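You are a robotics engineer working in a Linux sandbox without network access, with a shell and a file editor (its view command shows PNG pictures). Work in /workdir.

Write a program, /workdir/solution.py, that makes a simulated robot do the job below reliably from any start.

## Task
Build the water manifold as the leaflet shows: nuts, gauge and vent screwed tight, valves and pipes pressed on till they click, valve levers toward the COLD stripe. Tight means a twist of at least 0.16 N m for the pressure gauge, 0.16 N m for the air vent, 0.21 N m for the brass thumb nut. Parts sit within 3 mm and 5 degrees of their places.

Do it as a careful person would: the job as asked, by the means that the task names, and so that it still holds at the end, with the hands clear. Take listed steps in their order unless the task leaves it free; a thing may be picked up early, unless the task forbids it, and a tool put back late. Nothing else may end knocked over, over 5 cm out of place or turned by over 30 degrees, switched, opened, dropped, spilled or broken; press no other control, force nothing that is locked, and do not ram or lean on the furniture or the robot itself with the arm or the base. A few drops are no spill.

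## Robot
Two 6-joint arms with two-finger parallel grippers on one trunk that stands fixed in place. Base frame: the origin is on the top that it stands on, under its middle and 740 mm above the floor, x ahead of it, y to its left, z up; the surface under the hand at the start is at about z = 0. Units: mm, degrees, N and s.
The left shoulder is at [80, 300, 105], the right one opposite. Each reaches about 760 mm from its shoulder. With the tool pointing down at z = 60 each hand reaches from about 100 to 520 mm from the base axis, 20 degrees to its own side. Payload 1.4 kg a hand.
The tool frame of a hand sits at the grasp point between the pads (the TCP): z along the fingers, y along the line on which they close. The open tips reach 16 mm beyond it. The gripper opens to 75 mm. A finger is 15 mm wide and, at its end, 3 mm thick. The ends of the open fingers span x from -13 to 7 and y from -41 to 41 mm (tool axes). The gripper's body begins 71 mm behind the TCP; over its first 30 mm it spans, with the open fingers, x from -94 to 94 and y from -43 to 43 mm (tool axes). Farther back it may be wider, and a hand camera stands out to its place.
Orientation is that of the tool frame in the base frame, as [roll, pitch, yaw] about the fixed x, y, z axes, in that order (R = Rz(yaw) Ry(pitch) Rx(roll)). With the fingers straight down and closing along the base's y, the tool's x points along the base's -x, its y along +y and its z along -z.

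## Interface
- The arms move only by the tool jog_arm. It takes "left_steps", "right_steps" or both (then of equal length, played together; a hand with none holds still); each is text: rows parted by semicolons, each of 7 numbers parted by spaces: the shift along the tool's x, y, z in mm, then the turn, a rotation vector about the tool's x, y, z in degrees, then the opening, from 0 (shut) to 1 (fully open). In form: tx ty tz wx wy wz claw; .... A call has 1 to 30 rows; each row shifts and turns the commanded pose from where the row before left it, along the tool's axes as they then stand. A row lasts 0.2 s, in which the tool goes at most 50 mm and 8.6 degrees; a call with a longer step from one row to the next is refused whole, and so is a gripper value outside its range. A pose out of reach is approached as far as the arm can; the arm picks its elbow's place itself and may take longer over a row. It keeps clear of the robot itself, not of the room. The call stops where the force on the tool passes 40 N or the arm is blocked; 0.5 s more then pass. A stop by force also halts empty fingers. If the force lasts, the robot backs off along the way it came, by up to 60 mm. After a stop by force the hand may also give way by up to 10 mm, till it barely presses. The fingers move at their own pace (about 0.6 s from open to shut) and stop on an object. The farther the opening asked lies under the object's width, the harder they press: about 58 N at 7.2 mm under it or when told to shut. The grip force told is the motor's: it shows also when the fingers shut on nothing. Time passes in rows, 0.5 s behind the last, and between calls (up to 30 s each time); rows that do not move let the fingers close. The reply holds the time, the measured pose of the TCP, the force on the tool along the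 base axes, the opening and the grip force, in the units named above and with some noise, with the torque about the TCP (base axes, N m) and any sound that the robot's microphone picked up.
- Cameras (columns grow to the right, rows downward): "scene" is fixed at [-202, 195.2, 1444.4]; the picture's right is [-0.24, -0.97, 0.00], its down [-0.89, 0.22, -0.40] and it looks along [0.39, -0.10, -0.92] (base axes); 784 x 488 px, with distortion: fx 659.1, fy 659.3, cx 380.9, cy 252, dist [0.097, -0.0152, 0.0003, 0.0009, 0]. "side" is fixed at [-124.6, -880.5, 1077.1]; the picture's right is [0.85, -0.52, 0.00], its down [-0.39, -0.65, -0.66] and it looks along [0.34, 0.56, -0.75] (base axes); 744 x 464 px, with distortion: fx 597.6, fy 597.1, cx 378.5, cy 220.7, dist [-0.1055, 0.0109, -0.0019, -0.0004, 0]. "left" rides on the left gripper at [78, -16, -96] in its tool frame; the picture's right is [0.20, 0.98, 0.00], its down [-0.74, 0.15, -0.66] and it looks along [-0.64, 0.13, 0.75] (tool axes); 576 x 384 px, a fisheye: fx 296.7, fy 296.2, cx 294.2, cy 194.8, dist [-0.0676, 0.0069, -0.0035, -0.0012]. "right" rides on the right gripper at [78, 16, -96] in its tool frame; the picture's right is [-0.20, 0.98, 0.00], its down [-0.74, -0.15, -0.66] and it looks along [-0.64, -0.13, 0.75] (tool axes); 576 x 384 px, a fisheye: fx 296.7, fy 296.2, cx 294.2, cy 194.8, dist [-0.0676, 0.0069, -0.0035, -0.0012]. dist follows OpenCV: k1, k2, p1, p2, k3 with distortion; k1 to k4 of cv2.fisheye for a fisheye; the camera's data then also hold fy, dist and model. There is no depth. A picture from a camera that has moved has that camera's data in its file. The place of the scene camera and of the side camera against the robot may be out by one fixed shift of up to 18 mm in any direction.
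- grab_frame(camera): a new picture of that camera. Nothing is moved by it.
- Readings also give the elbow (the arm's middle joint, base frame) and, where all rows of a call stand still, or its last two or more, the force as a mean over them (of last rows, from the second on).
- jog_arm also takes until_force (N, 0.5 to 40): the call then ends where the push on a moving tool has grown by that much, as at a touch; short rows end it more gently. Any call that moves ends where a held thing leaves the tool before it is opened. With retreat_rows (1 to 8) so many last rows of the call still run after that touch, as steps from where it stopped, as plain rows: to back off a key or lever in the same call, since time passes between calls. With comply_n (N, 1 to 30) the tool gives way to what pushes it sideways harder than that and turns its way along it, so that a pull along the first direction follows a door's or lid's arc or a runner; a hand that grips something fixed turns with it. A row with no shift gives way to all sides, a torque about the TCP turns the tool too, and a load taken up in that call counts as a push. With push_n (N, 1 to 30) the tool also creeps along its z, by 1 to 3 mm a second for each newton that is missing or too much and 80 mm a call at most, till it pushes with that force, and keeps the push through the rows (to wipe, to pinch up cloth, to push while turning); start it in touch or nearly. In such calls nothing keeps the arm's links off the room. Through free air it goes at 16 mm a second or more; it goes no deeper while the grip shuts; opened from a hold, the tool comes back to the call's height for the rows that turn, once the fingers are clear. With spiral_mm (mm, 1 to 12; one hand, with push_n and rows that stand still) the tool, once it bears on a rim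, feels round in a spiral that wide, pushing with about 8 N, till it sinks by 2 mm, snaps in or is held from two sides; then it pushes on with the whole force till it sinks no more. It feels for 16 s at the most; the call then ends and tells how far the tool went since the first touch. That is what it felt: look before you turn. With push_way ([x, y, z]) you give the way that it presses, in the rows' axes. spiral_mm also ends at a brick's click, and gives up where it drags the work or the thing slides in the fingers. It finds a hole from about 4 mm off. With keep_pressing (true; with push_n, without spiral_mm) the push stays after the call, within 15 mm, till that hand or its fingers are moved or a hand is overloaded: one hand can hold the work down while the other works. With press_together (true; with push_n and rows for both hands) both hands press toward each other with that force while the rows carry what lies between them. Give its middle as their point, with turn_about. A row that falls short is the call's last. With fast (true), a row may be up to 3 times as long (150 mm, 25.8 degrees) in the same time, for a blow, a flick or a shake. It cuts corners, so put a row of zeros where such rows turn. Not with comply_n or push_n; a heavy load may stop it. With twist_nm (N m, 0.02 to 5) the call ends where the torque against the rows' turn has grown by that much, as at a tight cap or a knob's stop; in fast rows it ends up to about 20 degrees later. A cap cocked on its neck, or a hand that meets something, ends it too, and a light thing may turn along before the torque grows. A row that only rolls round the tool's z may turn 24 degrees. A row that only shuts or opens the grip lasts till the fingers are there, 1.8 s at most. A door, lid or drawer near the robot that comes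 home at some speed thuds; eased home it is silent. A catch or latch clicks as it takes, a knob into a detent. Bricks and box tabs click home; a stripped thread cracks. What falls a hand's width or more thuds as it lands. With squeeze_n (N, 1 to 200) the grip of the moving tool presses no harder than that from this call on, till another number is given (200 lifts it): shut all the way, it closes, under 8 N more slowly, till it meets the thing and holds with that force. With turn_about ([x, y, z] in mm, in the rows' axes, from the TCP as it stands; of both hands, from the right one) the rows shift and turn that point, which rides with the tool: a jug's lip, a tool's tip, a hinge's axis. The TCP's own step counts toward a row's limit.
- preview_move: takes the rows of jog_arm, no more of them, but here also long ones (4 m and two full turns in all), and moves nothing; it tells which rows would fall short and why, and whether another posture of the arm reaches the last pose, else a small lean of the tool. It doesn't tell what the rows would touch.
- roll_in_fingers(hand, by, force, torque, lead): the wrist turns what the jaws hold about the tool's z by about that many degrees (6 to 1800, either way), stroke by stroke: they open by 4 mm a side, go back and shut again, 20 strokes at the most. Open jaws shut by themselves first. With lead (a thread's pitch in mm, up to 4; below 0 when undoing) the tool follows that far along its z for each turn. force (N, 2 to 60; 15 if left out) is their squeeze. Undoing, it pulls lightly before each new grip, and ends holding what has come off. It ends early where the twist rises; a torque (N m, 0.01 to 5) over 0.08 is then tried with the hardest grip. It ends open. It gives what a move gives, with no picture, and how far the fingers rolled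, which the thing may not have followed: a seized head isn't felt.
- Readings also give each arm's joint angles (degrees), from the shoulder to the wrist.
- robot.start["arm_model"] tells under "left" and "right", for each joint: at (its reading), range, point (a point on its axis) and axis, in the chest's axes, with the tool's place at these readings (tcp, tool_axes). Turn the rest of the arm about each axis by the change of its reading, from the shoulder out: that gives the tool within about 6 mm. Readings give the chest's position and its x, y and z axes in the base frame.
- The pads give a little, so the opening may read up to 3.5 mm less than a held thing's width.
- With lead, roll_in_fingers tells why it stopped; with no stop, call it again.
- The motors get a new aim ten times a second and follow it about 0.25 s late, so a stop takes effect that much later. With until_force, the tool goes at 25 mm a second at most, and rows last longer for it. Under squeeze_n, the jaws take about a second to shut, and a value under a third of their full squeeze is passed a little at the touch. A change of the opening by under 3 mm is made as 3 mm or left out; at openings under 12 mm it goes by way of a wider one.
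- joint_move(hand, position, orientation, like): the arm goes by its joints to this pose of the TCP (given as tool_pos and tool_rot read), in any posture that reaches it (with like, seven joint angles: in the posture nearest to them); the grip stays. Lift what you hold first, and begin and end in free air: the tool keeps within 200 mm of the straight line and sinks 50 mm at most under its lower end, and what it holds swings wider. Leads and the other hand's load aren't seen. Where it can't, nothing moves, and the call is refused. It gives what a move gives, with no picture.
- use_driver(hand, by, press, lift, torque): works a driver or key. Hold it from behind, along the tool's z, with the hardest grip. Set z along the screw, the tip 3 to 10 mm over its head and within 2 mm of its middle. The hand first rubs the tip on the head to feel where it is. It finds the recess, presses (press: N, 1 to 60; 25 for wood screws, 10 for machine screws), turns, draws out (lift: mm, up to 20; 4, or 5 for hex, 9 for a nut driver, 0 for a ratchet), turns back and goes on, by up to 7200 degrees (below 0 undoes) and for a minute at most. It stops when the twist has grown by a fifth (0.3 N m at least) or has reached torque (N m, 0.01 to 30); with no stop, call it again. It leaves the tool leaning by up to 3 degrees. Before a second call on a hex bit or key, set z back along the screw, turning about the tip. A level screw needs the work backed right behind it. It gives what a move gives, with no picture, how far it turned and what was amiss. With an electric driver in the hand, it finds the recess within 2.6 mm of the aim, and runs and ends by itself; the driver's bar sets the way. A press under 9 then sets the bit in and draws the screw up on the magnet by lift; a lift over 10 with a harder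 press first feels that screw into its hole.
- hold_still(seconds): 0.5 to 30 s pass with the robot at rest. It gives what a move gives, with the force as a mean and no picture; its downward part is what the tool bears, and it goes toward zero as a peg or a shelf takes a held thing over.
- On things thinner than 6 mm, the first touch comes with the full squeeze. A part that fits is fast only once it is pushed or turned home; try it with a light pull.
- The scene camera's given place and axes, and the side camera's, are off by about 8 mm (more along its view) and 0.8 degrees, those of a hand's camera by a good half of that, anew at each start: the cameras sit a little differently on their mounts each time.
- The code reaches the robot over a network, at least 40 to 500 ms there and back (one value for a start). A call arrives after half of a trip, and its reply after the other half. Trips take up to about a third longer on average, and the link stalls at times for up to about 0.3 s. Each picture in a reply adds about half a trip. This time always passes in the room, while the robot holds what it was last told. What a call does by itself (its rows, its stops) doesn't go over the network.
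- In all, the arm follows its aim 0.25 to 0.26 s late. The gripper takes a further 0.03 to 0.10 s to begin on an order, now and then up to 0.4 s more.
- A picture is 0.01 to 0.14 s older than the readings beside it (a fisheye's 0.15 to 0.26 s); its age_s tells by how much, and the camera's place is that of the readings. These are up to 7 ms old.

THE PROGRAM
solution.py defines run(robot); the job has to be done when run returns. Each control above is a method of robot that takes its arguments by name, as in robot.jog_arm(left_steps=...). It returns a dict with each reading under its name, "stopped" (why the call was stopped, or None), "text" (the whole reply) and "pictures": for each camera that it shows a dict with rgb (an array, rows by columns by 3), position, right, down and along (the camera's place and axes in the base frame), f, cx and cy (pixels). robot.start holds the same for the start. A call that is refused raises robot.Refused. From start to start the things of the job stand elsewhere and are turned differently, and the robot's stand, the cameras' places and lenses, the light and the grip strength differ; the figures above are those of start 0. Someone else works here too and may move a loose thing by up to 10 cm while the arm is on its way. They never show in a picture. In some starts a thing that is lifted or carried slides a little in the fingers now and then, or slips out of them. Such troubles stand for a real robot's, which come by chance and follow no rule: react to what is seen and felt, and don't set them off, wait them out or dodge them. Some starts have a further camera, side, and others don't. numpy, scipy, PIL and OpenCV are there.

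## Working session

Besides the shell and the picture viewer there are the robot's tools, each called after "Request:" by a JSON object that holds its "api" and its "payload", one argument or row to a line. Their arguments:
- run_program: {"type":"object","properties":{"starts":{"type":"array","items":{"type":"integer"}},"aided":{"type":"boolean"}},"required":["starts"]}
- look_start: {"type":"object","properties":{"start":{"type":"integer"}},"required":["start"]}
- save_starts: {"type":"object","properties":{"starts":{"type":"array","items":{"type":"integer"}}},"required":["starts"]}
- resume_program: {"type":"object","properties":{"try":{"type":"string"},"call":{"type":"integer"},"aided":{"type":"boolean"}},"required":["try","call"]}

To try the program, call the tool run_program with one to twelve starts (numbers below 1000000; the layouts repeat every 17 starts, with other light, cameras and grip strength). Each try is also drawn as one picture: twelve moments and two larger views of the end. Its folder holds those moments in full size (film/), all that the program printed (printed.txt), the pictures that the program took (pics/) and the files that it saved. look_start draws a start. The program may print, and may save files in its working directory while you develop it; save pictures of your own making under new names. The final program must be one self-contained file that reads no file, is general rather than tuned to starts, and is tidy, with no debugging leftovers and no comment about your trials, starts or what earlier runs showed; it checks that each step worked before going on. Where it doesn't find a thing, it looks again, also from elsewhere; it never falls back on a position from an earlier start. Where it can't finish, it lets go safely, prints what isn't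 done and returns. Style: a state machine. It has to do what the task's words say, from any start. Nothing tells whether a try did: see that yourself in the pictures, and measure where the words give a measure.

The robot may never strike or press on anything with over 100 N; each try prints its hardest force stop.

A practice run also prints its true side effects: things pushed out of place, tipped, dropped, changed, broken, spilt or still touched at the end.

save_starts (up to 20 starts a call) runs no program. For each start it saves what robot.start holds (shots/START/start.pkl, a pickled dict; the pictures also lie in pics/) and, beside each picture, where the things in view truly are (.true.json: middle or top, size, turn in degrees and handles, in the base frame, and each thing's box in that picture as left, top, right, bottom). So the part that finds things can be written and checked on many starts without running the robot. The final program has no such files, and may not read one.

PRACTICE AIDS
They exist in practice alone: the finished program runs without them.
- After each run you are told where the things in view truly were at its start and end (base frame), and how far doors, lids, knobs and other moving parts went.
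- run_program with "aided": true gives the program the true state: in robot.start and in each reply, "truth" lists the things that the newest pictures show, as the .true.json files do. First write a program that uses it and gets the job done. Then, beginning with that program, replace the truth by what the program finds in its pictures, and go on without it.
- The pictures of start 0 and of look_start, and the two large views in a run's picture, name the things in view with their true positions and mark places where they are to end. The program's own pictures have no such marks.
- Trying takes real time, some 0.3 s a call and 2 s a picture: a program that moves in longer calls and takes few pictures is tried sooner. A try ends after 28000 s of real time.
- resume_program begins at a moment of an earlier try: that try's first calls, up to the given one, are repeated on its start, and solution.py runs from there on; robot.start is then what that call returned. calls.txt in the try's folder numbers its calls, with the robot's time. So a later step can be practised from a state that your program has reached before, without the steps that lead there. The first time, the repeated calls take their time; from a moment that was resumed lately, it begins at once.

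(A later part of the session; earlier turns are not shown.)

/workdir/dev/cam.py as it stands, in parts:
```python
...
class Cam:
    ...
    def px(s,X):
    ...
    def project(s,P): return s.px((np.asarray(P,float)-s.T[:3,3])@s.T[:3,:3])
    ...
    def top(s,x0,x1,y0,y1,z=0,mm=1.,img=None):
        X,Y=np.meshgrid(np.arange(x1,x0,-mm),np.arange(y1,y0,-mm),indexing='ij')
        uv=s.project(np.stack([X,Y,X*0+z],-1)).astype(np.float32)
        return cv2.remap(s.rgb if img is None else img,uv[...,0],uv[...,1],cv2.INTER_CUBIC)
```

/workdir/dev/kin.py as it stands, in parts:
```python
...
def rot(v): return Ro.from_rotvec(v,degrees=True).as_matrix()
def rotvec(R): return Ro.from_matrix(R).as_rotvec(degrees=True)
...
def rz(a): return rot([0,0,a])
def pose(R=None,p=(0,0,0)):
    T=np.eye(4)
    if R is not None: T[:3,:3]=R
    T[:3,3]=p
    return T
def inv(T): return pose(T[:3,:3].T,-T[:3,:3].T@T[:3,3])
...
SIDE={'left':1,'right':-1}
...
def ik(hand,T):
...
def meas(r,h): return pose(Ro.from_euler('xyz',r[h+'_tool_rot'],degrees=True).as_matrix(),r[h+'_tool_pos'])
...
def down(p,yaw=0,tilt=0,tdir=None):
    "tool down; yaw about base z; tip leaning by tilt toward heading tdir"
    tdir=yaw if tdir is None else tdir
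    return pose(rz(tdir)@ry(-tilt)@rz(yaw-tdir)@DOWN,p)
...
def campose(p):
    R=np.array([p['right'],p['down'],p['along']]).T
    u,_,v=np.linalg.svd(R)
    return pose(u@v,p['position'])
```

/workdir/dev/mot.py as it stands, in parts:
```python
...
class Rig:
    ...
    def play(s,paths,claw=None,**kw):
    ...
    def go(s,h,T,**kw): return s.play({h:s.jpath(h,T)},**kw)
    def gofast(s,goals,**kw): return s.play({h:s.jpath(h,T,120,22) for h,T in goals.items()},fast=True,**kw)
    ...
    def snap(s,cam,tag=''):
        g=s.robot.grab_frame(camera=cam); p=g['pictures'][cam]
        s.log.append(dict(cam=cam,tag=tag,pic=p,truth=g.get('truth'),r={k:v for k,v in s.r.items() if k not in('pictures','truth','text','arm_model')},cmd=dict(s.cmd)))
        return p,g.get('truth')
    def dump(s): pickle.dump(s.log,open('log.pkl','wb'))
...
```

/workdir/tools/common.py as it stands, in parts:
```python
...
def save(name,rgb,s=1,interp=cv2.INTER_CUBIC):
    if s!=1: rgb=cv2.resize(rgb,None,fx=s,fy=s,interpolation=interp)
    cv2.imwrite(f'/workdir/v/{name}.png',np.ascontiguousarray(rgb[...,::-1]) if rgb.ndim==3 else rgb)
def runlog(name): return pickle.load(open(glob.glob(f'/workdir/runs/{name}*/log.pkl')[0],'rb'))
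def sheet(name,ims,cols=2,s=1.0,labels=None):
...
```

View /workdir/v/a.png

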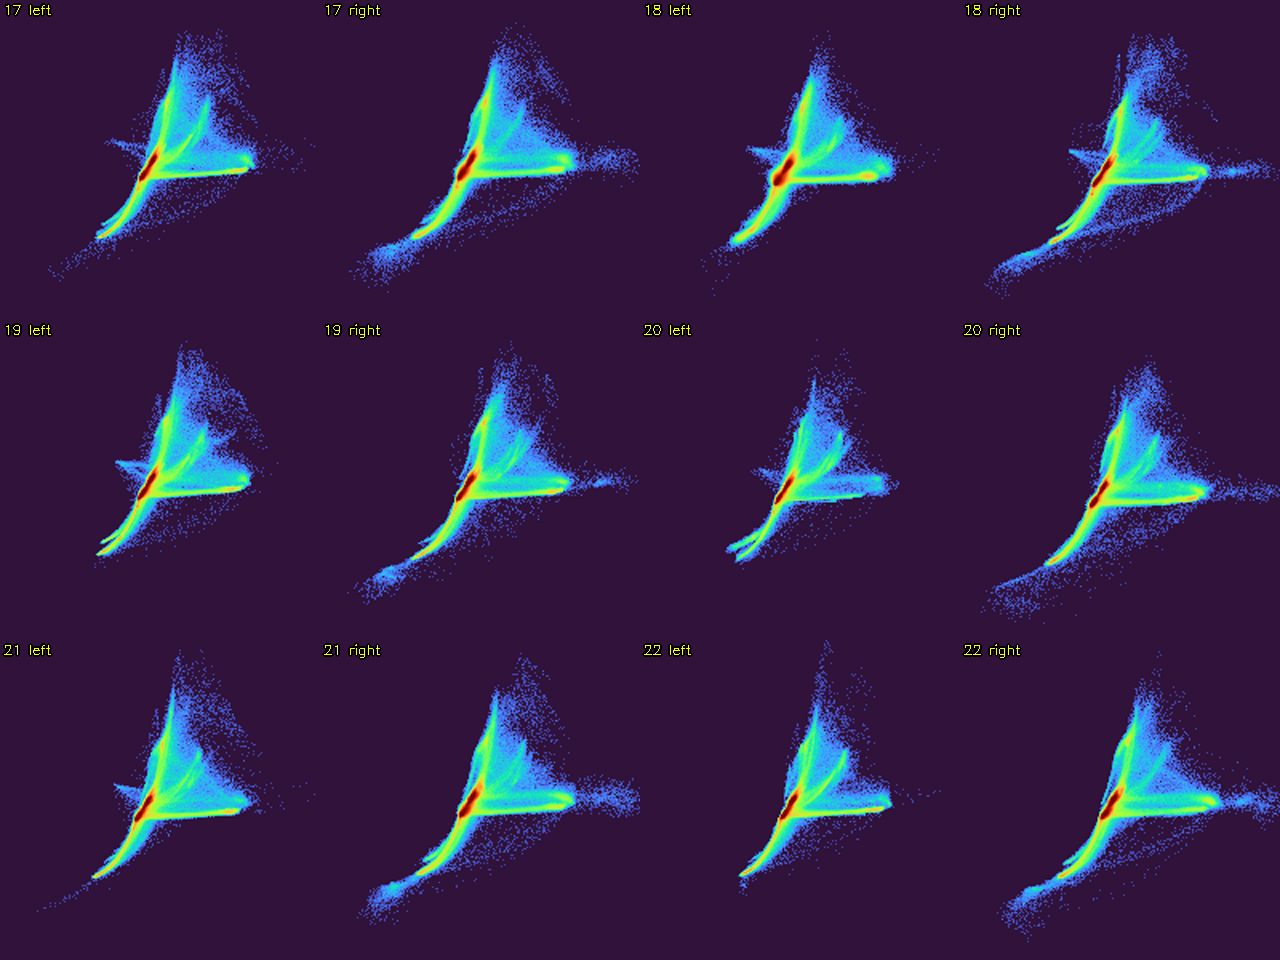

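View /workdir/v/b.png

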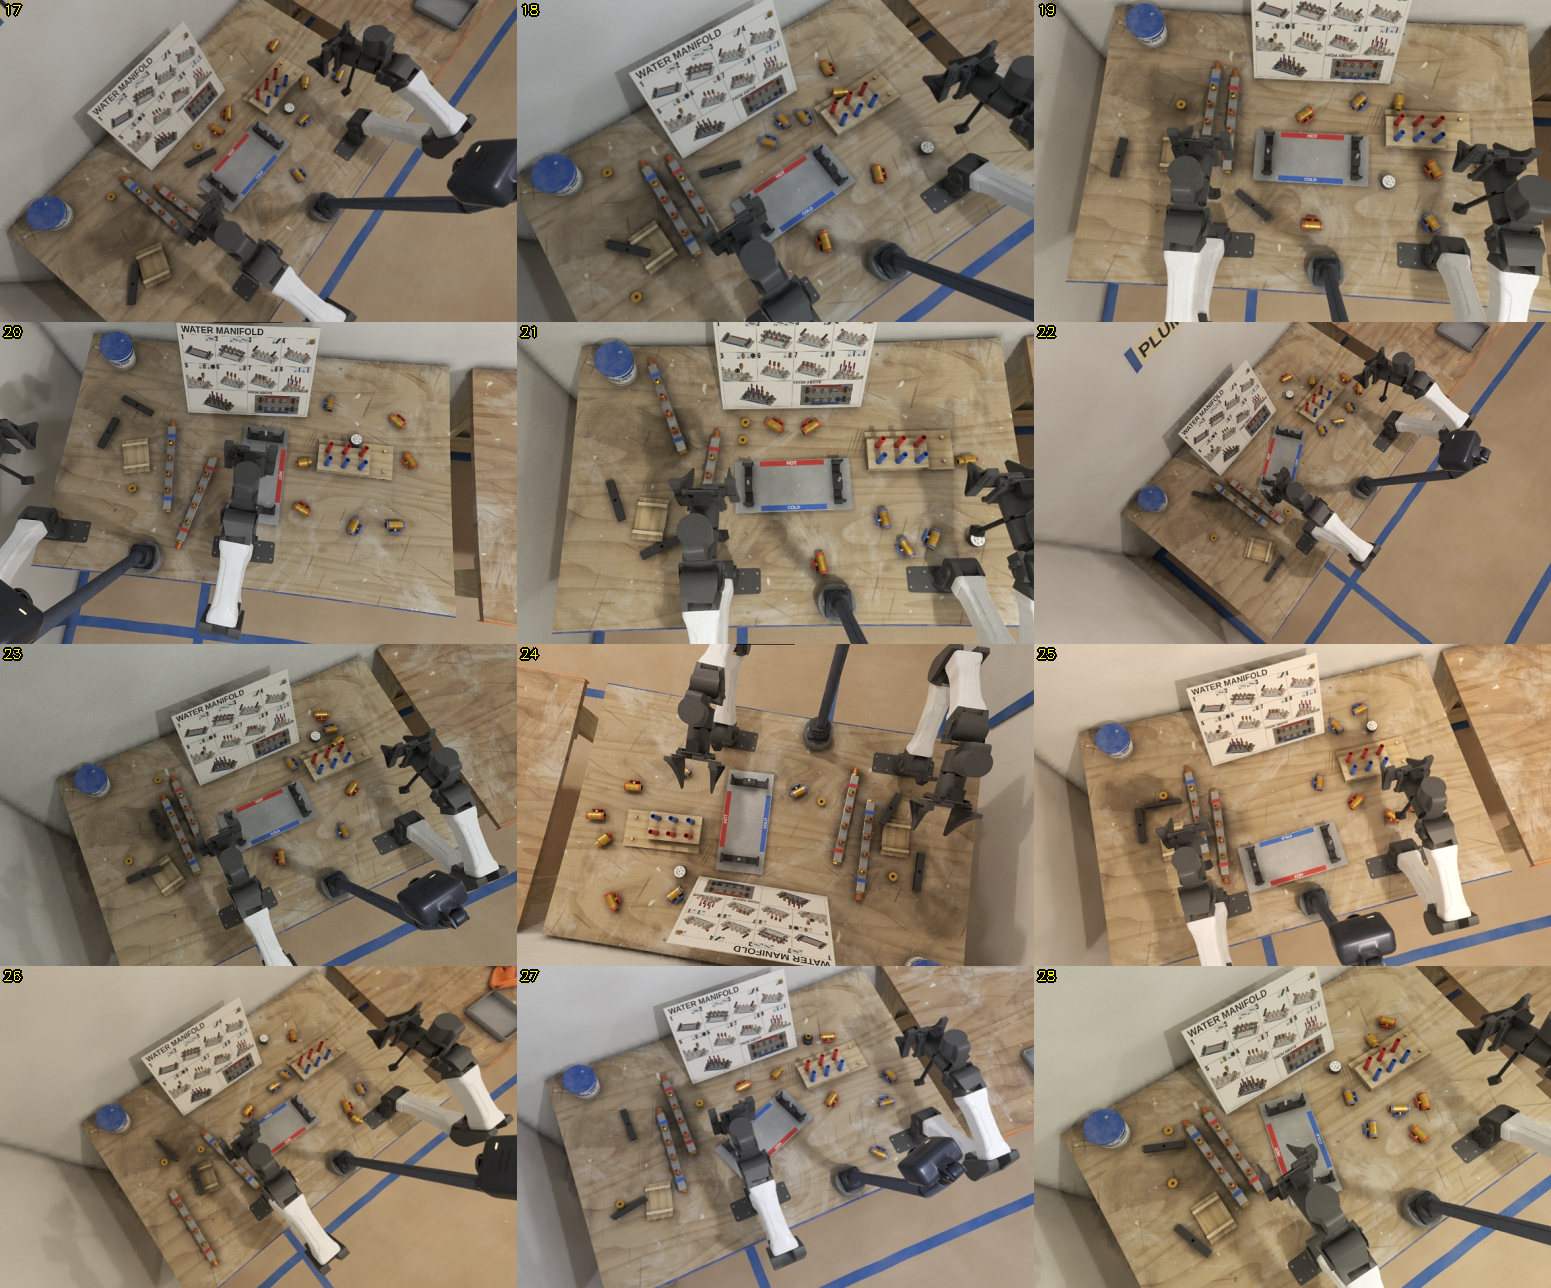

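```bash
cd /workdir; cat > dev/vis.py <<'E'
import numpy as np, cv2
from scipy.spatial import ConvexHull
from kin import *
from cam import *
WOOD,GREY,BLACK,RED,BLUE,BRASS,COPPER=range(7)
def sig(x): return 1/(1+np.exp(np.clip(-x,-30,30)))
def wood_tone(rgb):
    l=np.log(cv2.GaussianBlur(rgb,(0,0),1.5)[::3,::3].astype(np.float32)+4).reshape(-1,3)
    f=np.stack([l[:,0]-l[:,1],l[:,2]-l[:,1],l[:,1]],1); f=f[f[:,2]>3.9]
    s=.5*f[:,0]-.86*f[:,1]
    w=f[(s>.17)&(s<.55)&(f[:,0]<.35)]
    return np.median(w,0)
def classify(rgb,tone):
    l=np.log(cv2.GaussianBlur(rgb.astype(np.float32),(0,0),.6)+4)
    u=l[...,0]-l[...,1]-tone[0]; v=l[...,2]-l[...,1]-tone[1]; b=l[...,1]-tone[2]
    cool=-.5*u+.86*v; ang=np.degrees(np.arctan2(-v,u))
    warm=sig((np.maximum(np.maximum(u,-v),.75*(u-v))-.25)/.04)
    red=sig((26-ang)/4); brass=sig((ang-63)/3)
    blue=(1-warm)*sig((cool-.52)/.06); rest=1-warm-blue
    dark=sig((-.5-b)/.1)
    neutral=rest*sig((cool-.1+.05*dark)/.025)
    return np.stack([rest-neutral,neutral*(1-dark),neutral*dark,warm*red,blue,warm*brass,warm*(1-red)*(1-brass)],-1).astype(np.float32)
class Solid:
    def __init__(s,points,colour,trace=True):
        h=ConvexHull(points); P=h.points
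        _,first,face=np.unique(np.round(h.equations,4)+0.,axis=0,return_index=True,return_inverse=True)
        s.planes=h.equations[first]; s.colour=colour; s.trace=trace; s.points=P[h.vertices]
        e=[(*np.delete(h.simplices[i],k),face[i],face[j]) for i,nb in enumerate(h.neighbors) for k,j in enumerate(nb) if face[i]<face[j]]
        e=np.array(e); s.a,s.b,s.faces=P[e[:,0]],P[e[:,1]],e[:,2:]
        s.mid=(P.min(0)+P.max(0))/2; s.radius=np.linalg.norm(P-s.mid,axis=1).max()
def box(x0,x1,y0,y1,z0,z1,colour,trace=True):
    return Solid(np.array([(x,y,z) for x in(x0,x1) for y in(y0,y1) for z in(z0,z1)],float),colour,trace)
def drum(d,z0,z1,colour,at=(0,0),n=20,T=None,trace=True,phase=0,d1=None):
    a=np.radians(phase)+np.arange(n)*2*np.pi/n; k=.5*(1.008 if n>8 else 1)
    P=np.vstack([np.c_[at[0]+k*w*np.cos(a),at[1]+k*w*np.sin(a),np.full(n,z)] for w,z in((d,z0),(d1 or d,z1))])
    return Solid(P if T is None else apply(T,P),colour,trace)
def apply(T,P): return np.asarray(P,float)@T[:3,:3].T+T[:3,3]
def cast(bodies,eye,rays):
    "depth, colour and body index of the first hit"
    depth=np.full(len(rays),1e9); colour=np.full(len(rays),-1); who=np.full(len(rays),-1)
    for k,(solids,T) in enumerate(bodies):
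        o=(eye-T[:3,3])@T[:3,:3]; d=rays@T[:3,:3]
        M=np.array([s.mid for s in solids])-o; r=np.array([s.radius for s in solids])
        gap=(M*M).sum(1)-r*r
        near=(M@d.T>np.sqrt(np.maximum(gap,0))[:,None])|(gap<0)[:,None]
        for j in np.flatnonzero(near.any(1)):
            s=solids[j]; i=np.flatnonzero(near[j])
            den=s.planes[:,:3]@d[i].T; num=-(s.planes[:,:3]@o+s.planes[:,3])[:,None]
            t=num/np.where(np.abs(den)<1e-12,1e-12,den); out=den>-1e-12
            t0=np.where(out,-1e9,t).max(0); t1=np.where(out,t,1e9).min(0)
            hit=(t0<t1)&(t0>0)&(t0<depth[i]); i=i[hit]
            depth[i]=t0[hit]; colour[i]=s.colour; who[i]=k
    return depth,colour,who
def contour(cam,solids,T,others=(),step=3.):
    C=inv(cam.T)@T; o=inv(C)[:3,3]; A,B,K=[],[],[]
    for k,s in enumerate(solids):
        if s.trace:
            front=(s.planes[:,:3]@o+s.planes[:,3]>0)[s.faces]; e=front[:,0]!=front[:,1]
            A.append(s.a[e]); B.append(s.b[e]); K.append(np.full(e.sum(),k))
    A,B,K=np.vstack(A),np.vstack(B),np.concatenate(K)
    a,b=A-o,B-o
    n=np.arccos(np.clip((a*b).sum(1)/np.linalg.norm(a,axis=1)/np.linalg.norm(b,axis=1),-1,1))*cam.f[0]/step
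    cum=np.concatenate([[0],np.cumsum(n)]); at=np.arange(.5,cum[-1],1.); i=np.searchsorted(cum,at)-1
    P=A[i]+(B-A)[i]*((at-cum[i])/n[i])[:,None]; K=K[i]
    X=apply(C,P); uv=cam.px(X); ok=cam.sees(X,uv)
    P,K,X,uv,i=P[ok],K[ok],X[ok],uv[ok],i[ok]
    N=np.cross(P-o,(B-A)[i]); N/=np.linalg.norm(N,axis=1,keepdims=True)+1e-12
    N*=np.sign(((P-np.array([s.mid for s in solids])[K])*N).sum(1))[:,None]
    tang=cam.px(apply(C,P+(B-A)[i]*1e-3))-uv; nrm=tang[:,::-1]*[1,-1]; nrm/=np.linalg.norm(nrm,axis=1,keepdims=True)+1e-12
    nrm*=np.sign(((cam.px(apply(C,P+N*.1))-uv)*nrm).sum(1))[:,None]
    dist=np.linalg.norm(X,axis=1); px=(dist/cam.f[0])[:,None]
    rays=np.vstack([(P+N*px*w-o)@T[:3,:3].T for w in(-.15,.9,2.2,-1.6)]); rays/=np.linalg.norm(rays,axis=1,keepdims=True)
    d,c,w=[v.reshape(4,-1) for v in cast([(solids,T),*others],cam.T[:3,3],rays)]
    own=np.array([s.colour for s in solids],int)[K]
    ok=(w[0]==0)&(c[0]==own)&(c[3]==own)&(d[0]>dist-4)&(c[1]!=own)&(c[2]==c[1])
    return dict(P=P[ok],n=nrm[ok],inner=own[ok],outer=c[1][ok],solid=K[ok],bare=w[1][ok]<0)
def sample(img,uv):
    uv=uv.astype(np.float32)
    if img.shape[2]>4: return np.concatenate([sample(np.ascontiguousarray(img[...,:4]),uv),sample(np.ascontiguousarray(img[...,4:]),uv)],-1)
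    return cv2.remap(img,uv[...,0],uv[...,1],cv2.INTER_LINEAR,borderMode=cv2.BORDER_REPLICATE)
class View(Cam):
    def __init__(s,p,tone=None,T=None):
        super().__init__(p,T); s.tone=wood_tone(s.rgb) if tone is None else tone
        s.cls=classify(s.rgb,s.tone); s.img=s.rgb.astype(np.float32)
        s.halves=[np.ascontiguousarray(s.cls[...,:4]),np.ascontiguousarray(s.cls[...,4:])]
    def sees(s,X,uv,pad=3):
        h,w=s.rgb.shape[:2]
        ok=(uv[:,0]>pad)&(uv[:,0]<w-1-pad)&(uv[:,1]>pad)&(uv[:,1]<h-1-pad)&(X[:,2]>5)
        if s.fish: ok&=np.linalg.norm(uv-s.c,axis=1)<278
        return ok
    def classes(s,uv): return np.concatenate([sample(h,uv) for h in s.halves],-1)
    def edges(s,uv,c,reach):
        "offset along the normal and weight"
        n=c['n']; k=max(1.,reach/10); m=int(np.ceil(reach/k)); w=3
        t=(np.arange(-m-w,m+w)+.5)*k
        p=s.classes(uv[:,None]+n[:,None]*t[:,None]); i=np.arange(len(uv))
        a=p[i,:,c['inner']]; b=np.where(c['outer'][:,None]<0,1-a,.7*p[i,:,c['outer']]+.3*(1-a))
        cs=np.concatenate([np.zeros((len(uv),1)),np.cumsum(a-b,1)],1)
        score=(2*cs[:,w:-w]-cs[:,:-2*w]-cs[:,2*w:])/(2*w)
        off=np.arange(-m,m+1)*k
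        j=np.argmax(score*np.exp(-.5*(off/reach)**2),1); good=np.clip(score[i,j],0,1); off=off[j]
        if k>1: return off,good
        t=np.arange(-3.5,3.6,.5)
        col=sample(s.img,uv[:,None]+n[:,None]*(off[:,None]+t)[...,None])
        d=col[:,-5:].mean(1)-col[:,:5].mean(1); con=np.linalg.norm(d,axis=1)+1e-6
        f=(col*(d/con[:,None])[:,None]).sum(2); g=f[:,3:]-f[:,:-3]
        j=2+np.argmax(g[:,2:-2],1); l,m_,r=g[i,j-1],g[i,j],g[i,j+1]
        sub=np.clip(.5*(l-r)/np.minimum(l-2*m_+r,-1e-6),-1,1)
        return off+(j+sub)*.5-2.75,good*con**2/(con**2+15**2)
def twist(x): return pose(rot(x[3:]),x[:3])
def untwist(T): return np.r_[T[:3,3],rotvec(T[:3,:3])]
def jacobian(cam,C,c):
    X=apply(C,c['P']); uv=cam.px(X)
    G=np.stack([((cam.px(X+.01*C[:3,k])-uv)*c['n']).sum(1)*100 for k in range(3)],1)
    return uv,np.c_[G,np.radians(np.cross(c['P'],G))]
def fit(cam,solids,T,prior,others=(),reaches=(12,6,3,2),step=3.,T0=None):
    "prior: 6 sds (body frame) or information matrix"
    L=np.diag(1/np.square(prior)) if np.ndim(prior)==1 else prior
    T0=T if T0 is None else T0
    for reach in reaches:
        c=contour(cam,solids,T,others,step*(1.5 if reach>5 else 1))
        if len(c['P'])<6: return dict(T=T,H=np.zeros((6,6)),score=0.,n=0,c=c,e=np.zeros(len(c['P'])),w=np.zeros(len(c['P'])))
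        for _ in range(2):
            uv,J=jacobian(cam,inv(cam.T)@T,c); off,good=cam.edges(uv,c,reach)
            good=good*(good>.15); x=np.zeros(6); x0=untwist(inv(T0)@T)
            for sc in (reach*.6,reach*.4,reach*.25,reach*.25):
                e=off-J@x; w=good/(1+(e/sc)**2)**2/max(1.,sc)**2
                H=(J*w[:,None]).T@J
                x=np.linalg.solve(H+L,J.T@(w*off)-L@x0)
            T=T@twist(x)
    e=off-J@x
    return dict(T=T,H=H,score=float((np.minimum(good*2,1)*np.exp(-.5*(e/.9)**2)).mean()),n=len(e),c=c,e=e,w=w)
E
cat >> tools/common.py <<'E'
from vis import *
PAL=np.array([[150,110,60],[170,170,170],[20,20,20],[255,0,0],[0,60,255],[255,220,0],[255,120,0]],np.float32)
def clsimg(v): return (v.cls@PAL).clip(0,255).astype(np.uint8)
def overlay(v,items,s=2,crop=None,gam=.75):
    im=cv2.resize((255*(v.rgb/255.)**gam).astype(np.uint8),None,fx=s,fy=s,interpolation=cv2.INTER_CUBIC)
    for it in items:
        if isinstance(it,dict): c,T=it['c'],it['T']; ok=(np.abs(it['e'])<1)&(it['w']>.1)
        else: c=contour(v,it[0],it[1],it[2] if len(it)>2 else (),2.); T=it[1]; ok=np.ones(len(c['P']),bool)
        for p,o in zip(v.project(apply(T,c['P'])),ok):
            x,y=((p+.5)*s-.5).round().astype(int); im[max(y-(s>2),0):y+1,max(x-(s>2),0):x+1]=(0,255,0) if o else (255,0,255)
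    if crop is not None: im=im[max(0,int(crop[1]*s)):int(crop[3]*s),max(0,int(crop[0]*s)):int(crop[2]*s)]
    return im
E
cd tools; python3 -c "
from common import *
import time
L=runlog('004')
ims=[]
for k in (0,6,17,21):
    t=time.time(); v=View(L[k]['pic']); print(time.time()-t,v.tone); ims+=[clsimg(v)]
for s in (18,25):
    L=runlog('005_start%d'%s); ims+=[clsimg(View(L[5]['pic']))]
sheet('a',ims,3,.9)
L=runlog('004'); v=View(L[6]['pic'])
# plate corners by hand (picture b, scale 1.35)
P=np.array([[170,78,4],[170,-78,4],[-170,78,4]])
t=v.top(220,420,-160,230,4,.4); save('b',np.rot90(t,0))
"
```

```text
0.030532360076904297 [ 0.21 -0.3   4.68]
0.02584528923034668 [ 0.18 -0.26  4.8 ]
0.011935710906982422 [ 0.19 -0.28  4.75]
0.011898994445800781 [ 0.2  -0.29  4.45]
```

View /workdir/v/a.png

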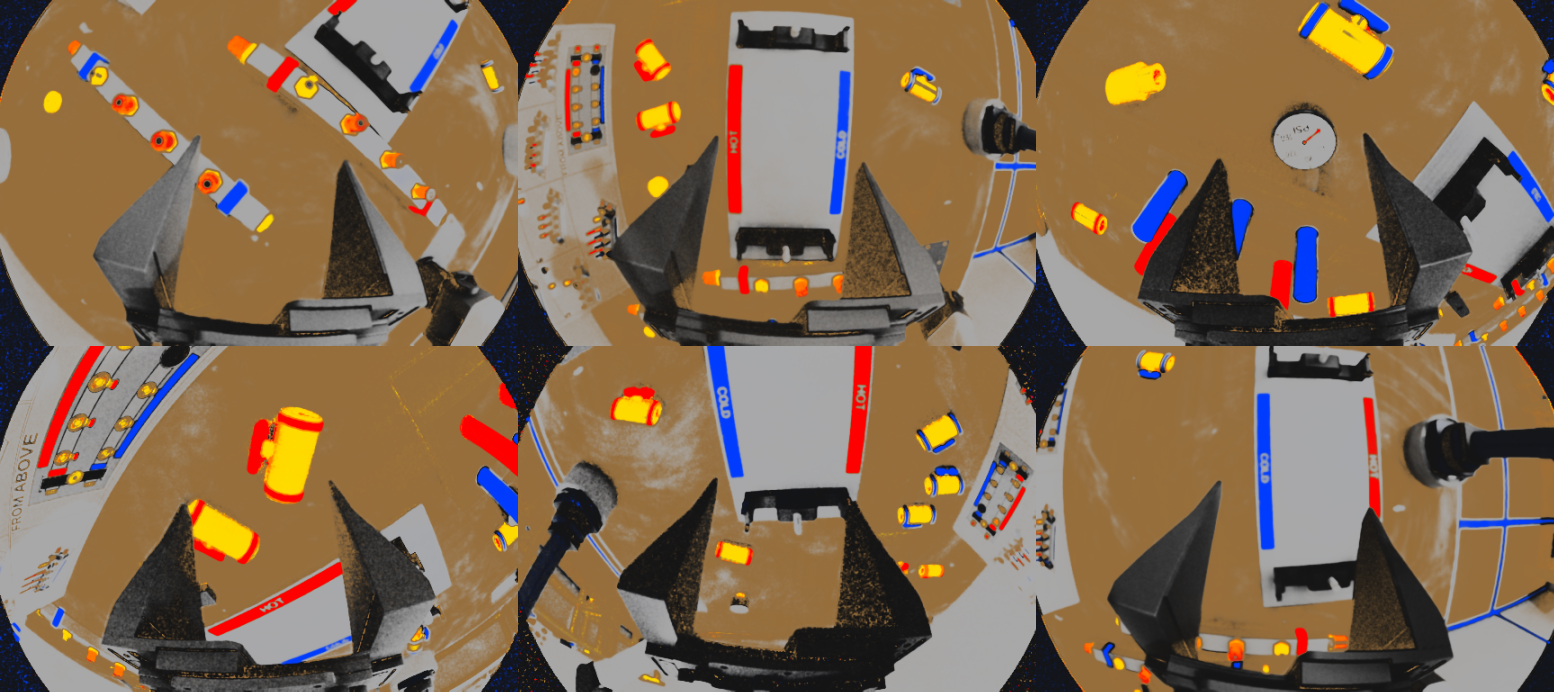

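View /workdir/v/b.png

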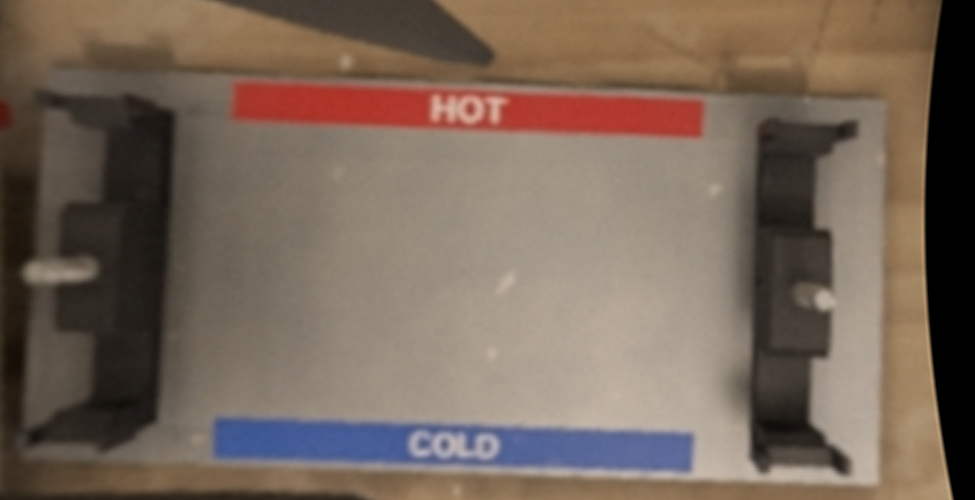

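```bash
cd /workdir; cat > solution.py <<'E'
import sys,time; sys.path.insert(0,'/workdir/dev')
from mot import *
def run(robot):
    g=Rig(robot)
    try:
        g.gofast({h:down((330,300*SIDE[h],200),0,30) for h in SIDE})
        for c in (1,.75,.5,.25,0.1,0):
            g.play({h:[g.cmd[h]]*4 for h in SIDE},claw=c); g.snap('left','open'); g.snap('right','open')
        g.play({h:[g.cmd[h]]*4 for h in SIDE},claw=1)
        R=down((350,-30,170),43,15)
        for d,dz in ((0,0),(0,-40)):
          L=down((300,120,215+dz),-90,40,-80)
          print(ik('left',L))
          g.go('left',L)
          for a in (-110,-70,-30,0,40,75,110):
            T=R@pose(rz(a)); print(a,ik('right',T))
            g.go('right',T); g.snap('left','grip')
    finally: g.dump()
E
cd dev; python3 -c "
from kin import *
np.set_printoptions(precision=1,suppress=True)
for dz in (0,-40): print(ik('left',down((300,120,215+dz),-90,40,-80)))
for a in (-110,0,110): print(ik('right',down((350,-30,170),43,15)@pose(rz(a))))
"
```

```text
[ 26.3 -10.8  98.   66.4  58.8 -56.2]
[ 26.3 -12.6 108.7  57.5  58.8 -56.2]
[  49.9   11.4   84.5   69.2   91.8 -103.3]
[43.  25.7 61.9 77.5 90.  -0. ]
[ 36.   11.4  84.5  69.2  88.2 103.2]
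```

Request:
{"api": "run_program", "payload": {
  "starts": [15]
}}

```text
start 15: the program ran to its end; ended at 66 s after 50 calls; force stops 0; side effects: none; picture: runs/006_start15/film.png
truly, at the start (base frame, mm): manifold backplate middle [325.0, 50.0, 34.0], turned -90.0 degrees; red banded manifold bar middle [344.0, 280.0, 27.0], turned 0.0 degrees; blue banded manifold bar middle [337.0, 334.0, 27.0], turned 2.0 degrees; clamp bar middle [569.0, 451.0, 6.0], turned -124.0 degrees; clamp bar middle [271.0, 561.0, 6.0], turned 108.0 degrees; brass thumb nut middle [459.0, 210.0, 7.0], turned -53.0 degrees; brass thumb nut middle [455.0, 132.0, 7.0], turned 22.0 degrees; pressure gauge middle [294.0, -351.0, 18.0], turned -26.0 degrees; air vent middle [512.0, -345.0, 19.0], turned 22.0 degrees; red shutoff valve middle [498.0, -57.0, 11.0], turned 6.0 degrees; red shutoff valve middle [117.0, -122.0, 11.0], turned -115.0 degrees; red shutoff valve middle [580.0, -225.0, 11.0], turned 156.0 degrees; blue shutoff valve middle [184.0, -22.0, 11.0], turned 91.0 degrees; blue shutoff valve middle [214.0, -282.0, 11.0], turned 175.0 degrees; blue shutoff valve middle [237.0, -167.0, 11.0], turned -178.0 degrees; red pipe tail middle [444.0, -179.0, 48.0], turned -88.0 degrees
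truly, at the end (base frame, mm): manifold backplate middle [325.0, 50.0, 34.0], turned -90.0 degrees; red banded manifold bar middle [344.0, 280.0, 27.0], turned 0.0 degrees; blue banded manifold bar middle [337.0, 334.0, 27.0], turned 2.0 degrees; clamp bar middle [569.0, 451.0, 6.0], turned -124.0 degrees; clamp bar middle [271.0, 561.0, 6.0], turned 108.0 degrees; brass thumb nut middle [459.0, 210.0, 7.0], turned -53.0 degrees; brass thumb nut middle [455.0, 132.0, 7.0], turned 22.0 degrees; pressure gauge middle [294.0, -351.0, 18.0], turned -26.0 degrees; air vent middle [512.0, -345.0, 19.0], turned 22.0 degrees; red shutoff valve middle [498.0, -57.0, 11.0], turned 6.0 degrees; red shutoff valve middle [117.0, -122.0, 11.0], turned -115.0 degrees; red shutoff valve middle [580.0, -225.0, 11.0], turned 156.0 degrees; blue shutoff valve middle [184.0, -22.0, 11.0], turned 91.0 degrees; blue shutoff valve middle [214.0, -282.0, 11.0], turned 175.0 degrees; blue shutoff valve middle [237.0, -167.0, 11.0], turned -178.0 degrees; red pipe tail middle [444.0, -179.0, 48.0], turned -88.0 degrees
[ 26.33634313 -10.8061401   97.95790017  66.41227711  58.81525626
 -56.16340279]
-110 [  49.90846432   11.41463938   84.51314779   69.17626113   91.78400098
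 -103.32477465]
-70 [ 49.36696092  18.52643626  73.65728428  72.90466555  91.64472718
 -63.84829559]
-30 [ 46.18268049  24.15983395  64.43037698  76.43188471  90.8233431
 -26.92555501]
0 [ 4.29545294e+01  2.56710998e+01  6.18687112e+01  7.74601935e+01
  8.99882314e+01 -4.39211867e-02]
40 [38.76024373 23.069539   66.25964002 75.7100268  88.90360458 35.90420964]
75 [36.29500203 17.67436971 75.01067459 72.41296958 88.2683134  68.52149317]
110 [ 35.98683871  11.43290853  84.49081442  69.18350054  88.18908794
 103.22354555]
[ 26.33634313 -12.6343278  108.6917928   57.5065722   58.81525626
 -56.16340279]
-110 [  49.90846432   11.41463938   84.51314779   69.17626113   91.78400098
 -103.32477465]
-70 [ 49.36696092  18.52643626  73.65728428  72.90466555  91.64472718
 -63.84829559]
-30 [ 46.18268049  24.15983395  64.43037698  76.43188471  90.8233431
 -26.92555501]
0 [ 4.29545294e+01  2.56710998e+01  6.18687112e+01  7.74601935e+01
  8.99882314e+01 -4.39211867e-02]
40 [38.76024373 23.069539   66.25964002 75.7100268  88.90360458 35.90420964]
75 [36.29500203 17.67436971 75.01067459 72.41296958 88.2683134  68.52149317]
110 [ 35.98683871  11.43290853  84.49081442  69.18350054  88.18908794
 103.22354555]
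```

```bash
cd /workdir/tools; python3 -c "
from common import *
L=runlog('006')
g=lambda a:(255*(a/255.)**.6).astype(np.uint8)
sheet('a',[g(e['pic']['rgb'][:300,100:500]) for e in L[12:19]]+[g(L[k]['pic']['rgb'][84:,100:500]) for k in (0,4,8,10,11)],4,1)
for e in L[:12]: print(e['r'][e['cam']+'_grip_width'],end=' ')
"
```

```text
75.0 75.0 56.0 56.0 38.0 38.0 19.0 19.0 8.0 8.0 0.0 0.0 
```

View /workdir/v/a.png

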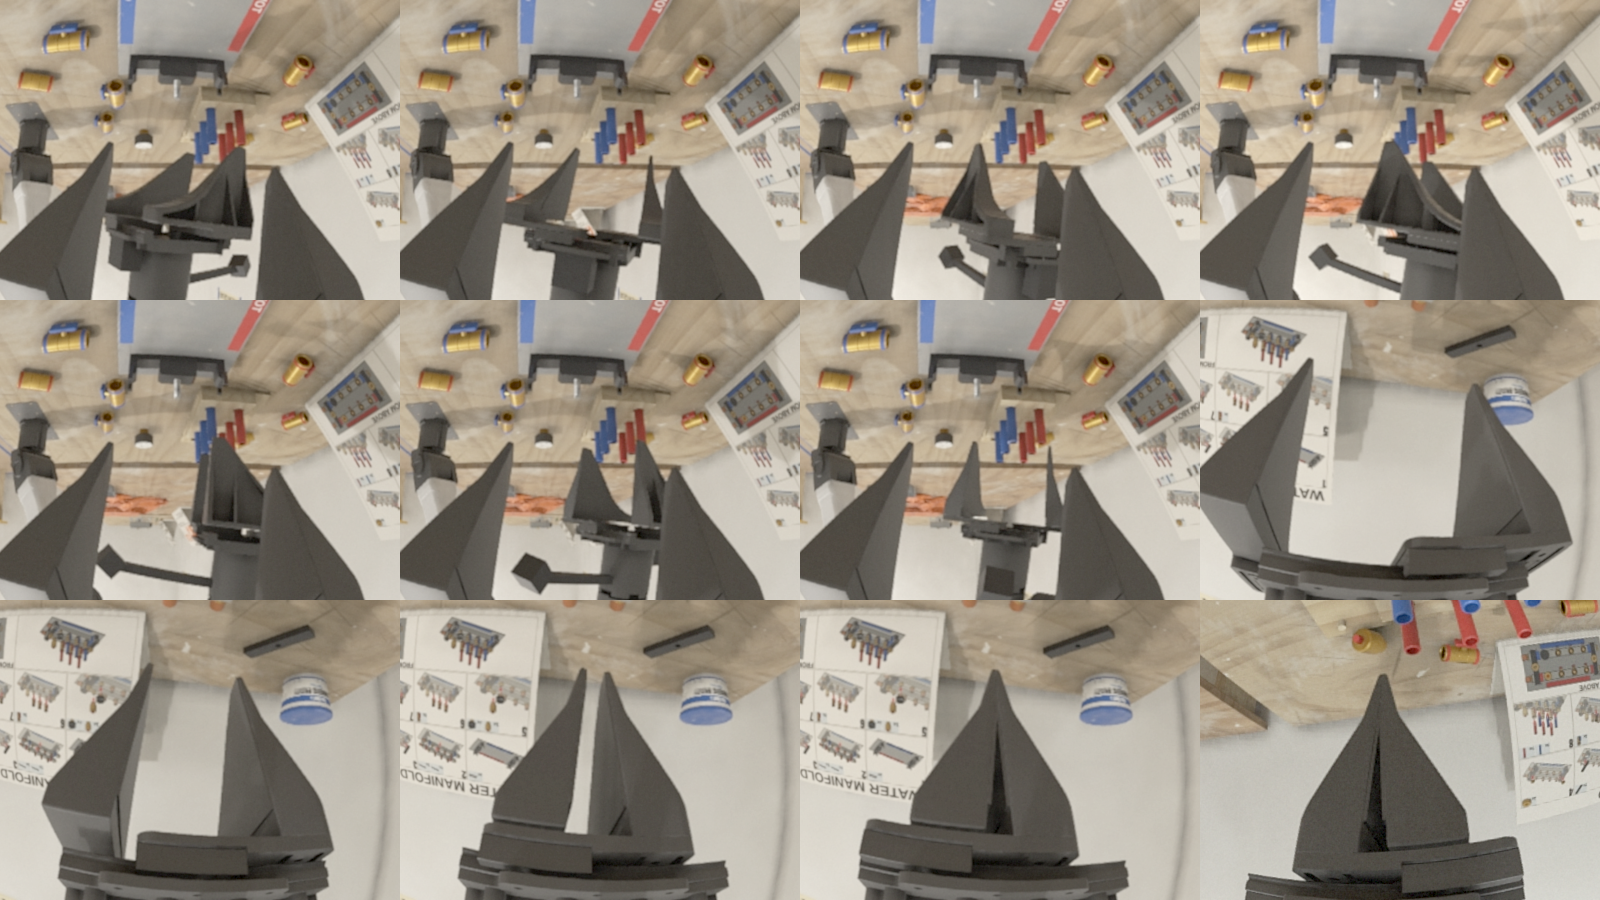

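```bash
cd /workdir; python3 - <<'E'
s=open('dev/vis.py').read()
s=s.replace("""    def __init__(s,points,colour,trace=True):
        h=ConvexHull(points); P=h.points""","""    LAZY=False
    def __init__(s,points,colour,trace=True):
        s.raw=np.asarray(points,float)
        if Solid.LAZY: return
        h=ConvexHull(points); P=h.points""")
s=s.replace("e=np.array(e); s.a","e=np.array(e); s.ends=e[:,:2]; s.a")
s=s.replace("A,B,K=[],[],[]","A,B,K,E=[],[],[],[]").replace("K.append(np.full(e.sum(),k))","K.append(np.full(e.sum(),k)); E.append(s.ends[e])")
s=s.replace("P=A[i]+(B-A)[i]*((at-cum[i])/n[i])[:,None]; K=K[i]","tt=(at-cum[i])/n[i]; P=A[i]+(B-A)[i]*tt[:,None]; K=K[i]")
s=s.replace("P,K,X,uv,i=P[ok],K[ok],X[ok],uv[ok],i[ok]","P,K,X,uv,i,tt=P[ok],K[ok],X[ok],uv[ok],i[ok],tt[ok]")
s=s.replace("bare=w[1][ok]<0)","bare=w[1][ok]<0,ends=np.vstack(E)[i][ok],t=tt[ok])")
open('dev/vis.py','w').write(s)
E
cat > tools/shape.py <<'E'
from common import *
def fit_shape(build,p,items,free=None,reaches=(4,3,2,2),sd=3.,verbose=True):
    """build(p,item)->solids; items: dict(v,T,prior,others,[T0],[group]); poses sharing 'group' share one right-multiplied twist"""
    free=list(p) if free is None else free; p0=dict(p); n=len(free)
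    for reach in reaches:
        Hs=np.eye(n)/sd**2; bs=np.array([(p0[k]-p[k])/sd**2 for k in free]); groups={}; cache={}; tot=[]
        for idx,it in enumerate(items):
            key=it.get('key')
            if key not in cache:
                S=build(p,it); Solid.LAZY=True
                raw=lambda q:np.vstack([s.raw for s in build(q,it)])
                r0=raw(p); D=np.stack([(raw({**p,k:p[k]+.01})-r0)*100 for k in free],-1); Solid.LAZY=False
                cache[key]=(S,D,np.cumsum([0]+[len(s.raw) for s in S]))
            S,D,o=cache[key]; v=it['v']; c=contour(v,S,it['T'],it.get('others',()),2.5)
            if len(c['P'])<6: continue
            uv,J=jacobian(v,inv(v.T)@it['T'],c); off,good=v.edges(uv,c,reach)
            w=good*(good>.15)/(1+(off/(reach*.4))**2)**2
            e=c['ends']+o[c['solid']][:,None]; dP=D[e[:,0]]*(1-c['t'])[:,None,None]+D[e[:,1]]*c['t'][:,None,None]
            K=np.einsum('ni,nik->nk',J[:,:3],dP); it['res']=dict(T=it['T'],c=c,e=off,w=w); tot.append((np.sum(w*off**2),w.sum(),len(w)))
            Hs+=(K*w[:,None]).T@K; bs+=K.T@(w*off)
            if it.get('group',idx) not in groups:
                L=np.diag(1/np.square(it['prior'])); it.setdefault('T0',it['T'])
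                groups[it.get('group',idx)]=[L.copy(),-L@untwist(inv(it['T0'])@it['T']),np.zeros((6,n))]
            g=groups[it.get('group',idx)]; g[0]+=(J*w[:,None]).T@J; g[1]+=J.T@(w*off); g[2]+=(J*w[:,None]).T@K
        for A,b,B in groups.values(): Hs-=B.T@np.linalg.solve(A,B); bs-=B.T@np.linalg.solve(A,b)
        x=np.linalg.solve(Hs,bs)
        for k,d in zip(free,x): p[k]+=d
        for idx,it in enumerate(items):
            if it.get('group',idx) in groups:
                A,b,B=groups[it.get('group',idx)]; it.setdefault('T0',it['T']); it['T']=it['T']@twist(np.linalg.solve(A,b-B@x))
        t=np.sum(tot,0)
        if verbose: print('reach',reach,'rms %.3f w %.2f'%(np.sqrt(t[0]/t[1]),t[1]/t[2]))
    s=np.sqrt(np.diag(np.linalg.inv(Hs)))
    print(' '.join('%s=%.2f(%.2f)'%(k,p[k],e) for k,e in zip(free,s)))
    return p
E
cat > tools/finger.py <<'E'
from shape import *
ZS=[16,8,-8,-28,-52,-66]
def fingers(p,it):
    out=[]
    for s in(1,-1):
        w=it['w']/2
        sec=lambda i:[(p['xf%d'%i],s*(w+p['yi%d'%i]),p['z%d'%i]),(p['xo%d'%i],s*(w+p['yo%d'%i]),p['z%d'%i]),(p['xb%d'%i],s*(w+p['yi%d'%i]+2),p['z%d'%i]),(p['xb%d'%i],s*(w+p['yi%d'%i]),p['z%d'%i])]
        for i in range(5): out.append(Solid(sec(i)+sec(i+1),BLACK))
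    out.append(box(-94,0,-44,44,-100,-62,BLACK,False))
    return out
p={}
for i,(z,xf,yi,yo,xb) in enumerate(zip(ZS,[3,5,6,7,8,8],[0,0,.3,1,2,2.5],[2,3,6,13,20,21],[-4,-9,-15,-24,-40,-60])):
    p.update({'z%d'%i:z,'xf%d'%i:xf,'xo%d'%i:xf-.5,'yi%d'%i:yi,'yo%d'%i:yo,'xb%d'%i:xb})
def darkview(pic,rgb=None):
    pic=dict(pic); 
    if rgb is not None: pic['rgb']=rgb
    v=View(pic); b=np.log(v.img[...,1]+4); f=np.median(b[250:290,170:200]) 
    lo=np.percentile(b[200:300,120:460],30); d=sig((lo+.3-b)/.08).astype(np.float32)
    z=d*0; v.halves=[np.dstack([1-d,z,d,z]),np.dstack([z,z,z])]
    return v
if __name__=='__main__':
    items=[]
    for s in range(17,29):
        L=runlog('005_start%d'%s)
        for h in SIDE:
            E=[e for e in L if e['cam']==h]; e=E[0]
            v=darkview(e['pic'],np.mean([x['pic']['rgb'] for x in E],0).astype(np.uint8))
            v.T=inv(meas(e['r'],h))@v.T
            items.append(dict(v=v,T=np.eye(4),prior=[3,3,3,.5,.5,.5],w=75,key=75,name=(s,h)))
    L=runlog('006')
    for e in L[:12]:
        h=e['cam']; v=darkview(e['pic']); v.T=inv(meas(L[0]['r'],h))@campose(L[h=='right']['pic']); w=e['r'][h+'_grip_width']
        items.append(dict(v=v,T=np.eye(4),prior=[3,3,3,.5,.5,.5],w=w,key=w,group=h,name=(15,h)))
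    free=[k for k in p if k[0]!='z' and k!='yi0']
    fit_shape(fingers,p,items,free,reaches=(20,20,12,12,8,6,6,4,3,3,2,2),sd=4)
    X=np.array([untwist(it['T']) for it in items[:26]]); print(X[::2].mean(0),X[1::2].mean(0),X.std(0))
    pickle.dump((p,{it['name']:inv(it['T'])@it['v'].T for it in items}),open('finger.pkl','wb'))
    sheet('a',[overlay(items[k]['v'],[items[k]['res']],2,(90,130,490,340)) for k in (0,1,6,9,28,35)],2)
E
cd tools; python3 finger.py
```

```text
reach 20 rms 4.702 w 0.39
reach 20 rms 1.945 w 0.74
reach 12 rms 1.171 w 0.70
reach 12 rms 0.975 w 0.72
reach 8 rms 0.836 w 0.64
reach 6 rms 0.592 w 0.64
reach 6 rms 0.559 w 0.64
reach 4 rms 0.448 w 0.60
reach 3 rms 0.379 w 0.56
reach 3 rms 0.372 w 0.56
reach 2 rms 0.297 w 0.49
reach 2 rms 0.292 w 0.50
xf0=4.53(0.52) xo0=5.84(0.51) yo0=2.52(0.10) xb0=-2.79(0.57) xf1=10.01(0.51) xo1=6.60(0.52) yi1=-0.01(0.05) yo1=3.82(0.09) xb1=-11.40(0.56) xf2=10.43(0.52) xo2=6.00(0.51) yi2=0.45(0.05) yo2=6.69(0.09) xb2=-24.83(0.54) xf3=6.70(0.81) xo3=7.90(0.51) yi3=1.52(0.05) yo3=12.56(0.11) xb3=-41.88(0.56) xf4=6.42(1.10) xo4=6.93(0.52) yi4=2.67(0.08) yo4=23.61(0.10) xb4=-61.96(0.75) xf5=4.55(2.49) xo5=2.00(0.56) yi5=4.73(0.14) yo5=27.79(0.21) xb5=-54.61(2.71)
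[-2.04 -0.66  2.39 -0.08  0.2   0.02] [ 0.37 -1.27 -0.91  0.31  0.11  0.21] [3.83 2.92 4.25 0.32 0.26 0.35]
```

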